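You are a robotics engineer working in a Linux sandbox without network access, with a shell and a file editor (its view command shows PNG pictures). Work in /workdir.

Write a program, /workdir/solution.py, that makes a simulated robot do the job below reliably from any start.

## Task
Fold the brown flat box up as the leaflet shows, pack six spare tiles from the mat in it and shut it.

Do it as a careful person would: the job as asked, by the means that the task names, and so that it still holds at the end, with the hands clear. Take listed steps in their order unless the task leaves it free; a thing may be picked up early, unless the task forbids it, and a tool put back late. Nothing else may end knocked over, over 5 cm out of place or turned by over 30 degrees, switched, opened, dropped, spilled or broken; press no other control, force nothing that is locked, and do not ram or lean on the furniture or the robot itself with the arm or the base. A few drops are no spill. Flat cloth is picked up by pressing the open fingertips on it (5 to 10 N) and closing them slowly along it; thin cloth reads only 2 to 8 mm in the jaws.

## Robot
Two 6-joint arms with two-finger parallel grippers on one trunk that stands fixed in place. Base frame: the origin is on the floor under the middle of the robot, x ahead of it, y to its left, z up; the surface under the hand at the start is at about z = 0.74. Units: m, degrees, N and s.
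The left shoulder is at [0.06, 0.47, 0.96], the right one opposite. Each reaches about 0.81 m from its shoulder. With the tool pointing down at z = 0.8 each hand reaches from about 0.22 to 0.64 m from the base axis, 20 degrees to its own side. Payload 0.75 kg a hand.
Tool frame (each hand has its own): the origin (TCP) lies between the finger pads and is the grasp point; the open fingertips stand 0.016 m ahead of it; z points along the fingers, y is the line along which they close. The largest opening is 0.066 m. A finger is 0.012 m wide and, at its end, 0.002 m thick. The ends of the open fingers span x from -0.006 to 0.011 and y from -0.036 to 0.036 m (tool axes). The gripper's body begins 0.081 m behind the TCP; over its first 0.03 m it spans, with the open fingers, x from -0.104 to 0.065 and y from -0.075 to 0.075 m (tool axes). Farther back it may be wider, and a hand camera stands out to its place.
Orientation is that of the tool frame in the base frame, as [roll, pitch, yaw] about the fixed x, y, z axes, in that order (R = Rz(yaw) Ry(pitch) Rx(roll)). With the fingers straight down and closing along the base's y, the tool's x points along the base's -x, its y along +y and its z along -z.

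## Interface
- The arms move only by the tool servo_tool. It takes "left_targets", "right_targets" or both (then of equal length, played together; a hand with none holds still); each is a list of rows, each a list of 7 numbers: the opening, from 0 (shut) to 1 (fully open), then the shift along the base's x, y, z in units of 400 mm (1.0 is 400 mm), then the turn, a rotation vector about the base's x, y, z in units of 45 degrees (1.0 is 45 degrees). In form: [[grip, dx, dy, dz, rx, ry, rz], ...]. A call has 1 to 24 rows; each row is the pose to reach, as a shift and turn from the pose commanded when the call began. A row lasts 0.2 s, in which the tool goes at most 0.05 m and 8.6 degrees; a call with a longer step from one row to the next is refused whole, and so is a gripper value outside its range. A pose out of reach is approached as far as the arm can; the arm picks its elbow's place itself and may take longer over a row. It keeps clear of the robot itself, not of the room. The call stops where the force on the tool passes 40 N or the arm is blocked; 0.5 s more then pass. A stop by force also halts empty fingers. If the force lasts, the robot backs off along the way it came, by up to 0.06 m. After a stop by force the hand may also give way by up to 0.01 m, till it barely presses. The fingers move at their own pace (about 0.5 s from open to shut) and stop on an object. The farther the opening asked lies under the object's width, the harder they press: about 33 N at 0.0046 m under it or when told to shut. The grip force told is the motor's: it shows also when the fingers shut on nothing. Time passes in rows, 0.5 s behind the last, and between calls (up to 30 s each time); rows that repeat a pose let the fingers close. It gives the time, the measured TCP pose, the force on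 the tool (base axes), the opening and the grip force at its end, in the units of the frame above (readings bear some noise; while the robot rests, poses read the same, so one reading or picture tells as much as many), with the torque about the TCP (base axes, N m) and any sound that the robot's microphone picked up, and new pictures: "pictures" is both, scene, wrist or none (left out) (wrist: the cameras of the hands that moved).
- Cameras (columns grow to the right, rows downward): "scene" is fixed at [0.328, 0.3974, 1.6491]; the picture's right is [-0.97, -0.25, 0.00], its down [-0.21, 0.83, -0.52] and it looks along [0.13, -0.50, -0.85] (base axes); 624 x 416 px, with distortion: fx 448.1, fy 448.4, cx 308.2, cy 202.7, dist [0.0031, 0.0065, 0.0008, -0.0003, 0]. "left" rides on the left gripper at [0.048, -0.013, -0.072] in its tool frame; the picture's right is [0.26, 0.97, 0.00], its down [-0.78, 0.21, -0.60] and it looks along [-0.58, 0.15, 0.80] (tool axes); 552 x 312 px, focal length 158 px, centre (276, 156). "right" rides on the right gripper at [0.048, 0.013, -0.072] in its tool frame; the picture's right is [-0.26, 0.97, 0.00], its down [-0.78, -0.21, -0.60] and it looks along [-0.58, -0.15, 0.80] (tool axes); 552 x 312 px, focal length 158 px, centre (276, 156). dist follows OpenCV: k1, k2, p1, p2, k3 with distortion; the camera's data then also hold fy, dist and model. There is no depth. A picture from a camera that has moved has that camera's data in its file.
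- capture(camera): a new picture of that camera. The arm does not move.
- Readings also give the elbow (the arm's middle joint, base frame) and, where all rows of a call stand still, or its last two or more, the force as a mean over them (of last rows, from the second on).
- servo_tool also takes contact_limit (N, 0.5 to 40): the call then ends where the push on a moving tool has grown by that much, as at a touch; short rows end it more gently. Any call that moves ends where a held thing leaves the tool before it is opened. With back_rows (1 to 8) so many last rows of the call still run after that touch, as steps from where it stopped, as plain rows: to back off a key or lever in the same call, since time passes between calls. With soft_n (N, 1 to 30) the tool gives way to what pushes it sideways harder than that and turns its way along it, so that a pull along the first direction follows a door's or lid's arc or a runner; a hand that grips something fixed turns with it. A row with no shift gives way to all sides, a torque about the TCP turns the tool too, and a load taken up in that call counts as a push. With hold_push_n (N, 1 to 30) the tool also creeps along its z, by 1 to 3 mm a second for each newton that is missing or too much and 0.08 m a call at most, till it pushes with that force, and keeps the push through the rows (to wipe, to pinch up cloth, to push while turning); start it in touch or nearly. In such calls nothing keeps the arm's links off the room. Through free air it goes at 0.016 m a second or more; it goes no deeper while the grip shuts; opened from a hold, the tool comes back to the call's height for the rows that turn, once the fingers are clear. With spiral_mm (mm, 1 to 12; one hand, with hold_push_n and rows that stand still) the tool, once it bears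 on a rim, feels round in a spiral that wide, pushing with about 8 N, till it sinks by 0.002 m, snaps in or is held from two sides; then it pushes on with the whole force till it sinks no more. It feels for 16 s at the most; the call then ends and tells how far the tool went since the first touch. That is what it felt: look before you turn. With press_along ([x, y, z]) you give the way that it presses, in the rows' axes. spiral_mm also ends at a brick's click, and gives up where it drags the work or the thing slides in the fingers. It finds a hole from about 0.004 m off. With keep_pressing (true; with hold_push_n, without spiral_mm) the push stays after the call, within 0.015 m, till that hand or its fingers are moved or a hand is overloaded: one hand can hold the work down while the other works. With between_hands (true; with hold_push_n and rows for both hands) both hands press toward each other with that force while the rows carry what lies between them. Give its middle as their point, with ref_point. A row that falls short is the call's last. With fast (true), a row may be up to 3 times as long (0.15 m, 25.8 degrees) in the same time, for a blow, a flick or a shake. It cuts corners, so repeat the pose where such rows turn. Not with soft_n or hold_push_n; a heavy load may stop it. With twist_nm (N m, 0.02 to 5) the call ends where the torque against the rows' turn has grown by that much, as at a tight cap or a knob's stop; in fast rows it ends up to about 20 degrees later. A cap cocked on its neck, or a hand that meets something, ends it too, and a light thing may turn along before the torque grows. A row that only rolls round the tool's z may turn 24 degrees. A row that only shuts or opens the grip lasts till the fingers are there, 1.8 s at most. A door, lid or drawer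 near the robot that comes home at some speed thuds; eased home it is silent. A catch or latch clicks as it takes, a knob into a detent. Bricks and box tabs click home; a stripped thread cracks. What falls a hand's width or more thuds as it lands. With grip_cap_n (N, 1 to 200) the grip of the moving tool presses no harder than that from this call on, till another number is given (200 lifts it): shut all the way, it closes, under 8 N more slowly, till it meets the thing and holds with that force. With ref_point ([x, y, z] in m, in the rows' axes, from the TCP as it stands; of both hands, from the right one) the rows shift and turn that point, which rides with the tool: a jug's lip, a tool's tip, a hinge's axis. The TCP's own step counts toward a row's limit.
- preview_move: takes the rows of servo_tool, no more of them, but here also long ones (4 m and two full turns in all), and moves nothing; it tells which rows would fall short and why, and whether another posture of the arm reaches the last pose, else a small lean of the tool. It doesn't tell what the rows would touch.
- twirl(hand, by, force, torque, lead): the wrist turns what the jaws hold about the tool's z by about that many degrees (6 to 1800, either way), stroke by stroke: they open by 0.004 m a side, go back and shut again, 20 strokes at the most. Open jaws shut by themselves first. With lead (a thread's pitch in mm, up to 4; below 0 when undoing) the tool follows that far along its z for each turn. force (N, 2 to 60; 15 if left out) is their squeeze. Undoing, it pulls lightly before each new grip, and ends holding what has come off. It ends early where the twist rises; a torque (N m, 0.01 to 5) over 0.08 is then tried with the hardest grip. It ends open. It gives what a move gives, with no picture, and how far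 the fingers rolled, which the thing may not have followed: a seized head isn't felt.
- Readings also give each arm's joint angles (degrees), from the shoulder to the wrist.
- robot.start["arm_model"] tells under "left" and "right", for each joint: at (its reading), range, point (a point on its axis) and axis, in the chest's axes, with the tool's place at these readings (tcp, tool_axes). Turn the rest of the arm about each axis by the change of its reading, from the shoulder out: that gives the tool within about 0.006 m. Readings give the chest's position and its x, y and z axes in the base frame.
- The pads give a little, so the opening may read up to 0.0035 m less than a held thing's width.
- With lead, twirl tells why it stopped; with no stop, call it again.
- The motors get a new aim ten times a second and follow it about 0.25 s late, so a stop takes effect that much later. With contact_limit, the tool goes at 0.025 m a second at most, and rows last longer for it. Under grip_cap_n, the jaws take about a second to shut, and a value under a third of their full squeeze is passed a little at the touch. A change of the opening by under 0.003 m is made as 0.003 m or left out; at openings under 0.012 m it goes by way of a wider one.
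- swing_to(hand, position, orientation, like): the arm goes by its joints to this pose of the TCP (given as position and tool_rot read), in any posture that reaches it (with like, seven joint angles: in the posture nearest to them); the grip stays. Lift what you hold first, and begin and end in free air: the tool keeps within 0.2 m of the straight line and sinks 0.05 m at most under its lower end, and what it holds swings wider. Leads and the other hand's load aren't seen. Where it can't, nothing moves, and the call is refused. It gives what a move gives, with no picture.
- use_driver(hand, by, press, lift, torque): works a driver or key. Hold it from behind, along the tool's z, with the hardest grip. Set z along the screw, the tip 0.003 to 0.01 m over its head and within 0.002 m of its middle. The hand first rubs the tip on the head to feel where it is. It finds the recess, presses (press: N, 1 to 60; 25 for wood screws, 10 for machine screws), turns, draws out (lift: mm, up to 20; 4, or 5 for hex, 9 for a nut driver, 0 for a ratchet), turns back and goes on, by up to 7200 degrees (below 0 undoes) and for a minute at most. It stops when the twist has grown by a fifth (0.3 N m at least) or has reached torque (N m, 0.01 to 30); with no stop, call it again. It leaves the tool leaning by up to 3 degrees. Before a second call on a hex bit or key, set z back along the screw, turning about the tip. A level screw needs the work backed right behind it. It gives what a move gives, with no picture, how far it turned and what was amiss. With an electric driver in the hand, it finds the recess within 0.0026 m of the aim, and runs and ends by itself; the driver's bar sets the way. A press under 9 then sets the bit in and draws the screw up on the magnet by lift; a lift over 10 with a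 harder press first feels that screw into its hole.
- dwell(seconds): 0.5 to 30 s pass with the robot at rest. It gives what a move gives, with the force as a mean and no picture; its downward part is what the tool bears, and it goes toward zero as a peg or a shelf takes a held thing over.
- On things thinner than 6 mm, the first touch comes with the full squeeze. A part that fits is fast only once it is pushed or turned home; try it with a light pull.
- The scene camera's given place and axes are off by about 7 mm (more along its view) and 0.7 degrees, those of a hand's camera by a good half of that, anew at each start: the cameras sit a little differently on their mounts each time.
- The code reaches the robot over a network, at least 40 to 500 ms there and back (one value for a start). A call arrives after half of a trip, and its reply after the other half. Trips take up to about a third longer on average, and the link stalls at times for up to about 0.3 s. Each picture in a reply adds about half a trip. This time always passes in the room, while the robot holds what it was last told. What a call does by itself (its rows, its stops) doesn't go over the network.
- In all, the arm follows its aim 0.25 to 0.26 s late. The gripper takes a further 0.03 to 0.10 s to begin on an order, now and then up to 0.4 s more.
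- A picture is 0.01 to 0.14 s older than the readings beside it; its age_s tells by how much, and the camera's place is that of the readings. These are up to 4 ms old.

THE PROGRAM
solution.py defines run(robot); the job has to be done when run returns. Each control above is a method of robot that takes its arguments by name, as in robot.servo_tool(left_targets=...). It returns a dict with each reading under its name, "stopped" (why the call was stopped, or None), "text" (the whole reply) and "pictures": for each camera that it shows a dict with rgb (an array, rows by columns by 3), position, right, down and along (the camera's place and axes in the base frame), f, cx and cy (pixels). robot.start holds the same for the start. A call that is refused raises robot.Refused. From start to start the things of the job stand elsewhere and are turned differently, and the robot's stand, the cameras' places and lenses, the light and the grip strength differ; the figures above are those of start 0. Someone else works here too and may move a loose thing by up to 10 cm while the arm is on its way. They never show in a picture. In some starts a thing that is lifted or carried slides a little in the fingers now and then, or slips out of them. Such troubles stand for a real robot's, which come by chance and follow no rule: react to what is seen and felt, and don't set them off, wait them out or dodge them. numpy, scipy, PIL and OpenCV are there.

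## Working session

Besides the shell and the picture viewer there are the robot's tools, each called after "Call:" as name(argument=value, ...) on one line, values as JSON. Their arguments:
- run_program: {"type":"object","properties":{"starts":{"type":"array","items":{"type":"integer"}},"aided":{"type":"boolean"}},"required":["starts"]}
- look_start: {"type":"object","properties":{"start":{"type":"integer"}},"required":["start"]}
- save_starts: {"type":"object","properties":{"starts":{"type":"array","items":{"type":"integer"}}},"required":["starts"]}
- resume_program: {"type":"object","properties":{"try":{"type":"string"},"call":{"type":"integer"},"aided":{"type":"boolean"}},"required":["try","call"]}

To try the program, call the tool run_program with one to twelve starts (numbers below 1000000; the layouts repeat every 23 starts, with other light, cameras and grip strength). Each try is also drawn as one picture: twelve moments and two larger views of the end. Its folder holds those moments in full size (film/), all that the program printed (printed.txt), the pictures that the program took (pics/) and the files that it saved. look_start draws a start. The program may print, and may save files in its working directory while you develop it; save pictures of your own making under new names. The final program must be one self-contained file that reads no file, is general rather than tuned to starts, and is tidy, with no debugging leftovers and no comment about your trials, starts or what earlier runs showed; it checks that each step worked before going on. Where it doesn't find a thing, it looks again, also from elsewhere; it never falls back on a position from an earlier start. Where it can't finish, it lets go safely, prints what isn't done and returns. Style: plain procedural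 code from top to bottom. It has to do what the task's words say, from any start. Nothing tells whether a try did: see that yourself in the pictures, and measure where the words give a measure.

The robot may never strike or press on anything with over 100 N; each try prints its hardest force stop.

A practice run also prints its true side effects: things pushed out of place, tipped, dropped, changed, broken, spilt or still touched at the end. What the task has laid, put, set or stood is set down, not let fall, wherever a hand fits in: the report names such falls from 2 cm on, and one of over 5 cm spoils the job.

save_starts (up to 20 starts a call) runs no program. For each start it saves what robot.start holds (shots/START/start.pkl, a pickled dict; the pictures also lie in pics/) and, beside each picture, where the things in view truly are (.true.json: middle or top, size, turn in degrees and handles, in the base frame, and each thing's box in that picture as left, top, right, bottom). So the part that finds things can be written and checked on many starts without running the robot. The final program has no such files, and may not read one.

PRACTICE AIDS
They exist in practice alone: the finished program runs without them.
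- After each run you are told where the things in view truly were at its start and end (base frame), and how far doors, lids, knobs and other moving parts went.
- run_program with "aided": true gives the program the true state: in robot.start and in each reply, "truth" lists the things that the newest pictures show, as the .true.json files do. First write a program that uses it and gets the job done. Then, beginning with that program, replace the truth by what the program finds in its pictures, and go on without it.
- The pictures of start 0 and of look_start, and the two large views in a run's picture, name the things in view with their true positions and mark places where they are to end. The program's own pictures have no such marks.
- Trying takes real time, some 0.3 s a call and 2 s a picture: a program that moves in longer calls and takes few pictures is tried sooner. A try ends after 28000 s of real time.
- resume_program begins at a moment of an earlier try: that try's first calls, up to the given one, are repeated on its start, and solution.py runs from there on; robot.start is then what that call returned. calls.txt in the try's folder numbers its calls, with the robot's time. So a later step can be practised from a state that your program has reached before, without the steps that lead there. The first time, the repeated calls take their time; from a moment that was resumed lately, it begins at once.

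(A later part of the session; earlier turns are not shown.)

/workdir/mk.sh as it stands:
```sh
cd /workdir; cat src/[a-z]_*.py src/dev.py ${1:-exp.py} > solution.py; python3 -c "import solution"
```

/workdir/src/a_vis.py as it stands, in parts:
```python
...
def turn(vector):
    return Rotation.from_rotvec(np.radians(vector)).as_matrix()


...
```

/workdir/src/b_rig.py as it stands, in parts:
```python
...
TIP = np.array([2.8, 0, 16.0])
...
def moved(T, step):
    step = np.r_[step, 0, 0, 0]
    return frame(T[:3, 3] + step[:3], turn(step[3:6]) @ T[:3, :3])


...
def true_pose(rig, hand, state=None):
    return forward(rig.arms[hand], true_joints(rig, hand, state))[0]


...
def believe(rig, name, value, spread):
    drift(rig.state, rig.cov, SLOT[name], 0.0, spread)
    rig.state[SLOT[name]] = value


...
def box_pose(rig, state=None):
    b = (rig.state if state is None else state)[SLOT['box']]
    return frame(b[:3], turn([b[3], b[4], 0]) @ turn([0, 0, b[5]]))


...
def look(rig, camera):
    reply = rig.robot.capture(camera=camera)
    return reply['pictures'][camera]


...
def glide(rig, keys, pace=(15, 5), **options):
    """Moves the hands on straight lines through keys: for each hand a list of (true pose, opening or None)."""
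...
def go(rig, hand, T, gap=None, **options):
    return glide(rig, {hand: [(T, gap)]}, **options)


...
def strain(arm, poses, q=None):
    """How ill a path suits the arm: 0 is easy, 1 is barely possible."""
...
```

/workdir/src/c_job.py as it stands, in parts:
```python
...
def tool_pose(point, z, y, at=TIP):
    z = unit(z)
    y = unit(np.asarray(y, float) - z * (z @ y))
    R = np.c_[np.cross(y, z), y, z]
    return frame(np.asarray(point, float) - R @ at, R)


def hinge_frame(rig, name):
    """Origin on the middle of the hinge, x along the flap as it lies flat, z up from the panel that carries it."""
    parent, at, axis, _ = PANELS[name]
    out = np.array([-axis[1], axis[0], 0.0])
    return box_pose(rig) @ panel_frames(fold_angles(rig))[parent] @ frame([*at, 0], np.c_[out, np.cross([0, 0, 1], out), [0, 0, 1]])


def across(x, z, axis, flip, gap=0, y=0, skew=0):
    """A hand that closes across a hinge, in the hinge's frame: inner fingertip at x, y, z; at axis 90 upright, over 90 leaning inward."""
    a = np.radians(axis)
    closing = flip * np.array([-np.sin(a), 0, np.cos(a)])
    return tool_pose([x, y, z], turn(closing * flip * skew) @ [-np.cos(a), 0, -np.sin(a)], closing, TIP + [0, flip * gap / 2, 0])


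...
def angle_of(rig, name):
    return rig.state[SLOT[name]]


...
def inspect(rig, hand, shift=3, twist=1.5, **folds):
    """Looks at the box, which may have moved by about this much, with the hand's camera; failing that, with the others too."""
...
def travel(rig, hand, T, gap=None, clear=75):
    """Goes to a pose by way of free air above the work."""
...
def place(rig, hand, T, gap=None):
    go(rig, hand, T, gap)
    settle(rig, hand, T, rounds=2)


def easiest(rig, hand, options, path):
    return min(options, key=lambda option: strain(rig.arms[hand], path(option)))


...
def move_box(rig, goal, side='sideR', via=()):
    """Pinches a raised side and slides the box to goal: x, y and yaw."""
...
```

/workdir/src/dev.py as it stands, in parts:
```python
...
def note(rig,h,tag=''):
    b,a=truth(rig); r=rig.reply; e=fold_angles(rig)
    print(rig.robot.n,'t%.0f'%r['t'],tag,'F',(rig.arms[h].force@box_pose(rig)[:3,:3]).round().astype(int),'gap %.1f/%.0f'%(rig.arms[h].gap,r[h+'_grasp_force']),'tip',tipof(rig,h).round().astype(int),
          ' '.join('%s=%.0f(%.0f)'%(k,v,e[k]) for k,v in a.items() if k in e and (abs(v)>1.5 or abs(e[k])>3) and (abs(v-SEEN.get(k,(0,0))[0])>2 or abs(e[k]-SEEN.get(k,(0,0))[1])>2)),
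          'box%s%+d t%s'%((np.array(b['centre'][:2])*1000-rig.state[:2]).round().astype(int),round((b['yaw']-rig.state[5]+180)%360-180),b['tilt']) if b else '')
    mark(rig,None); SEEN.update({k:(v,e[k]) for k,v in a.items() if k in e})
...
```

```bash
cd /workdir
cat > exp.py <<'E'
RESUME=('047',679)
def experiment(rig):
    move_box(rig,(370,-195,216))
    h='right'; arm=rig.arms[h]
    grips=[tool_pose([-101.5,-25,26],turn([a,0,0])@[0,0,-1],[f,0,0]) for a in (24,32,40) for f in (1,-1)]
    G=easiest(rig,'left',grips,lambda G:[box_pose(rig)@G]); print([round(strain(rig.arms['left'],[box_pose(rig)@G]),2) for G in grips])
    pol=lambda r,a,c=(0,0): (c[0]+r*np.cos(np.radians(a)),c[1]+r*np.sin(np.radians(a)))
    def P(xz,axis,st,gap=0): return hinge_frame(rig,'back')@across(*xz,axis,st[0],-gap,y=st[2],skew=st[1])
    opts=[(f,s,0) for s in (0,20,-20) for f in (1,-1)]
    st=easiest(rig,h,opts,lambda s:[P(pol(182,a+5),90+.82*a,s) for a in (0,55)]+[P(pol(165,20),58,s),P(pol(120,180,(0,43)),90,s)])
    print(st)
    travel(rig,h,P((181,70),90,st),60); inspect(rig,h); note(rig,h,'seen')
    travel(rig,'left',moved(box_pose(rig)@G,[0,0,55]),50); inspect(rig,'left')
    place(rig,'left',box_pose(rig)@G)
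    glide(rig,{'left':[(box_pose(rig)@G,g) for g in (35,20,0)]},rest=2,grip_cap_n=30)
    go(rig,'left',true_pose(rig,'left'),push={'left':([0,0,-9],TIP)},rest=1); note(rig,'left','held')
    inspect(rig,h)
    place(rig,h,P(pol(182,5),90,st))
    glide(rig,{h:[(P(pol(182,5),90,st),g) for g in (35,20,0)]},rest=2,grip_cap_n=12); note(rig,h,'pinch')
    for a in (14,28,42,55):
        go(rig,h,P(pol(182,a+5),90+.82*a,st),0,pace=(8,4)); note(rig,h,'lift%d'%a)
    glide(rig,{h:[(P(pol(182,a+5),90+.82*a,st),g) for a,g in ((40,0),(25,0),(25,25),(25,50))]},pace=(8,4),rest=2); note(rig,h,'open')
    go(rig,h,P(pol(188,47),100,st),pace=(10,4))
    believe(rig,'back',25,5); inspect(rig,h,3,1,lid=4,tuck=4); note(rig,h,'rest')
    b=angle_of(rig,'back')
    glide(rig,{h:[(P(pol(225,b+15),70,st),0),(P(pol(215,b-8),58,st),0),(P(pol(168,b-6),58,st),0)]},pace=(10,4)); note(rig,h,'under')
    for a in (40,60,75,88):
        go(rig,h,P(pol(165,a-1),58,st),0,pace=(8,4)); note(rig,h,'back%d'%a)
    for a in (15,30,45):
        go(rig,h,P(pol(121,88+a,(0,43.2)),58+a/2.5,st),0,pace=(8,4)); look(rig,'left'); note(rig,h,'lid%d'%a)
E
sh mk.sh
```

```text
(no output)
```

Call:
resume_program(try="047_start14", call=679, aided=true)

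```text
start 14: the program ran to its end; ended at 1469 s after 48 calls; force stops 1, the hardest at 42 N; side effects: tile box left side is still touched; picture: runs/049_start14/film.png
truly, at the start (base frame, m): brown flat box middle [0.416, -0.17, 0.741], turned -175.0 degrees; spare tile middle [0.389, 0.31, 0.757], turned 162.0 degrees; brown flat box inside top [0.416, -0.172, 0.743], turned -175.0 degrees; spare tile middle [0.434, 0.126, 0.757], turned 165.0 degrees; spare tile middle [0.352, 0.144, 0.757], turned 163.0 degrees; spare tile middle [0.452, 0.209, 0.757], turned 170.0 degrees; spare tile middle [0.37, 0.227, 0.757], turned 175.0 degrees; spare tile middle [0.471, 0.292, 0.757], turned 172.0 degrees; mat middle [0.411, 0.218, 0.744], turned 168.0 degrees; brown flat box right front ear middle [0.285, -0.084, 0.741], turned to -0.0 degrees (shut 90.0, open 0.0); brown flat box right side middle [0.293, -0.181, 0.741], turned to 0.0 degrees (shut 90.0, open 0.0); brown flat box wall top middle [0.405, -0.05, 0.741], turned to -0.0 degrees (shut 90.0, open 0.0); brown flat box front wall middle [0.407, -0.075, 0.741], turned to -0.0 degrees (shut 90.0, open 0.0); brown flat box inner wall middle [0.403, -0.026, 0.741], turned to 0.0 degrees (shut 90.0, open 0.0); brown flat box right back ear middle [0.302, -0.276, 0.741], turned to 0.0 degrees (shut 90.0, open 0.0); brown flat box back wall middle [0.424, -0.265, 0.741], turned to -0.0 degrees (shut 90.0, open 0.0)
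truly, at the end (base frame, m): brown flat box middle [0.362, -0.194, 0.742], turned -145.0 degrees; spare tile middle [0.389, 0.31, 0.757], turned 162.0 degrees; brown flat box inside top [0.363, -0.196, 0.743], turned -145.0 degrees; spare tile middle [0.434, 0.126, 0.757], turned 165.0 degrees; spare tile middle [0.352, 0.144, 0.757], turned 163.0 degrees; spare tile middle [0.37, 0.227, 0.757], turned 175.0 degrees; brown flat box left side middle [0.446, -0.136, 0.763], turned to 89.1 degrees (shut 90.0, open 0.0); brown flat box wall top middle [0.321, -0.136, 0.785], turned to 90.7 degrees (shut 90.0, open 0.0); brown flat box inner wall middle [0.324, -0.139, 0.763], turned to 88.4 degrees (shut 90.0, open 0.0); brown flat box front wall middle [0.32, -0.134, 0.763], turned to 89.3 degrees (shut 90.0, open 0.0); brown flat box left back ear middle [0.477, -0.216, 0.763], turned to 58.3 degrees (shut 90.0, open 0.0); brown flat box right side middle [0.279, -0.253, 0.763], turned to 89.1 degrees (shut 90.0, open 0.0); brown flat box back wall middle [0.418, -0.273, 0.742], turned to -0.0 degrees (shut 90.0, open 0.0); brown flat box right back ear middle [0.344, -0.309, 0.763], turned to 59.1 degrees (shut 90.0, open 0.0); brown flat box left lid wing middle [0.543, -0.281, 0.787], turned to 88.5 degrees (shut 90.0, open 0.0); brown flat box lid middle [0.466, -0.341, 0.771], turned to 25.1 degrees (shut 90.0, open 0.0)
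truly, parts that move: brown flat box right front ear turns from 90 (shut) to 0 (open) degrees: -0 at the start, -0 to 89.5 on the way, 89.5 at the end; brown flat box right side turns from 90 (shut) to 0 (open) degrees: 0 at the start, 0 to 89.3 on the way, 89.1 at the end; brown flat box wall top turns from 90 (shut) to 0 (open) degrees: -0 at the start, -0 to 90.7 on the way, 90.7 at the end; brown flat box front wall turns from 90 (shut) to 0 (open) degrees: -0 at the start, -0 to 89.3 on the way, 89.3 at the end; brown flat box inner wall turns from 90 (shut) to 0 (open) degrees: 0 at the start, 0 to 88.4 on the way, 88.4 at the end; brown flat box right back ear turns from 90 (shut) to 0 (open) degrees: 0 at the start, 0 to 59.1 on the way, 59.1 at the end; brown flat box back wall turns from 90 (shut) to 0 (open) degrees: -0 at the start, -0.1 to -0 on the way, -0 at the end; brown flat box lid flap turns from 90 (shut) to 0 (open) degrees: 83.7 at the start, 66.4 to 90.6 on the way, 83.9 at the end
690 t1397 moved F [ 0  0 -4] gap 62.3/0 tip [98 -1 70] sideR=89(88) fearR=90(90) bearR=59(59) rim=91(90) inner=88(89) front=89(90) wingR=88(88) box[-1  2]+0 t0
[np.float64(32.69), np.float64(145.96), np.float64(60.0), np.float64(1.29), np.float64(2.57), np.float64(0.6)]
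(1, 0, 0)
694 t1405 seen F [ 5 -3  1] gap 59.3/0 tip [  0 258  72] tuck=84(90) wingL=88(90) bearL=58(58) sideL=89(90) box[-1 -2]+0 t0
703 t1420 held F [ 0  4 14] gap 2.1/24 tip [-101  -23   34] fearL=90(90) box[-4  3]+1 t0
708 t1429 pinch F [-3  4  0] gap 2.3/12 tip [  4 257  16] tuck=91(90) box[-1  2]-1 t0
709 t1431 lift14 F [-3  4 -2] gap 2.3/12 tip [  3 249  57] tuck=86(90) lid=10(0) box[-1  2]+0 t0
710 t1433 lift28 F [-4  2 -3] gap 2.3/12 tip [  2 228  97] tuck=79(90) lid=28(0) box[-1  3]+0 t0
711 t1435 lift42 F [-6  1 -5] gap 2.3/12 tip [  1 196 128] tuck=71(90) lid=45(0) box[-2  3]-1 t1
712 t1437 lift55 F [ 3  0 -5] gap 2.3/12 tip [  1 162 153] tuck=66(90) lid=58(0) box[-5  4]-3 t4
713 t1442 open F [ 3 -1  2] gap 50.4/0 tip [  0 232  91] tuck=78(90) lid=23(0) box[-2  3]-1 t0
   FIX 715 lid 23 15
715 t1444 rest F [ 0  0 -3] gap 50.4/0 tip [  4 202 139] tuck=78(85) lid=23(23) box[-4  1]-1 t0
717 t1451 under F [-4  8  1] gap 0.0/19 tip [ -1 255   1]  box[-4  1]-1 t0
718 t1455 back40 F [-5  4 -2] gap 0.0/18 tip [  0 205 102] lid=44(23) box[-4  1]-1 t0
719 t1458 back60 F [-4  4 -1] gap 0.0/19 tip [ -1 161 141] lid=63(23) box[-4  2]-1 t0
720 t1460 back75 F [-5  2  0] gap 0.0/19 tip [  0 120 158] tuck=84(85) lid=25(23) back=-0(4) box[-5  2]-1 t0
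721 t1462 back88 F [-6  2  0] gap 0.0/19 tip [ -1  83 165]  box[-5  2]-1 t0
723 t1464 lid15 F [-5  1 -1] gap 0.0/18 tip [ -1  48 162]  box[-5  2]-1 t0
725 t1466 lid30 F [-5  1  0] gap 0.0/19 tip [ -1  18 152]  box[-5  2]-1 t0
727 t1468 lid45 F [0 0 2] gap 0.0/19 tip [  0  -8 133]  box[-5  2]-1 t0
MARK 727 end
```

```bash
cd /workdir; ls; wc -l src/*.py exp.py
```

```text
__pycache__
d5.pkl
dbg.py
exp.py
exp_main.py
exp_ratchet.py
fits.py
geo0.py
kin.py
lib0.py
mk.sh
model0.py
pics
runs
scan.py
scan2.py
scan3.py
sheet.py
shots
solution.py
src
start0
t1.py
t10.py
t2.py
t3.py
t4.py
t5.py
t6.py
t7.py
t8.py
t9.py
tools.py
v
vis.py
  244 src/a_vis.py
  416 src/b_rig.py
  291 src/c_job.py
  130 src/d_tiles.py
   78 src/dev.py
   30 exp.py
 1189 total
```

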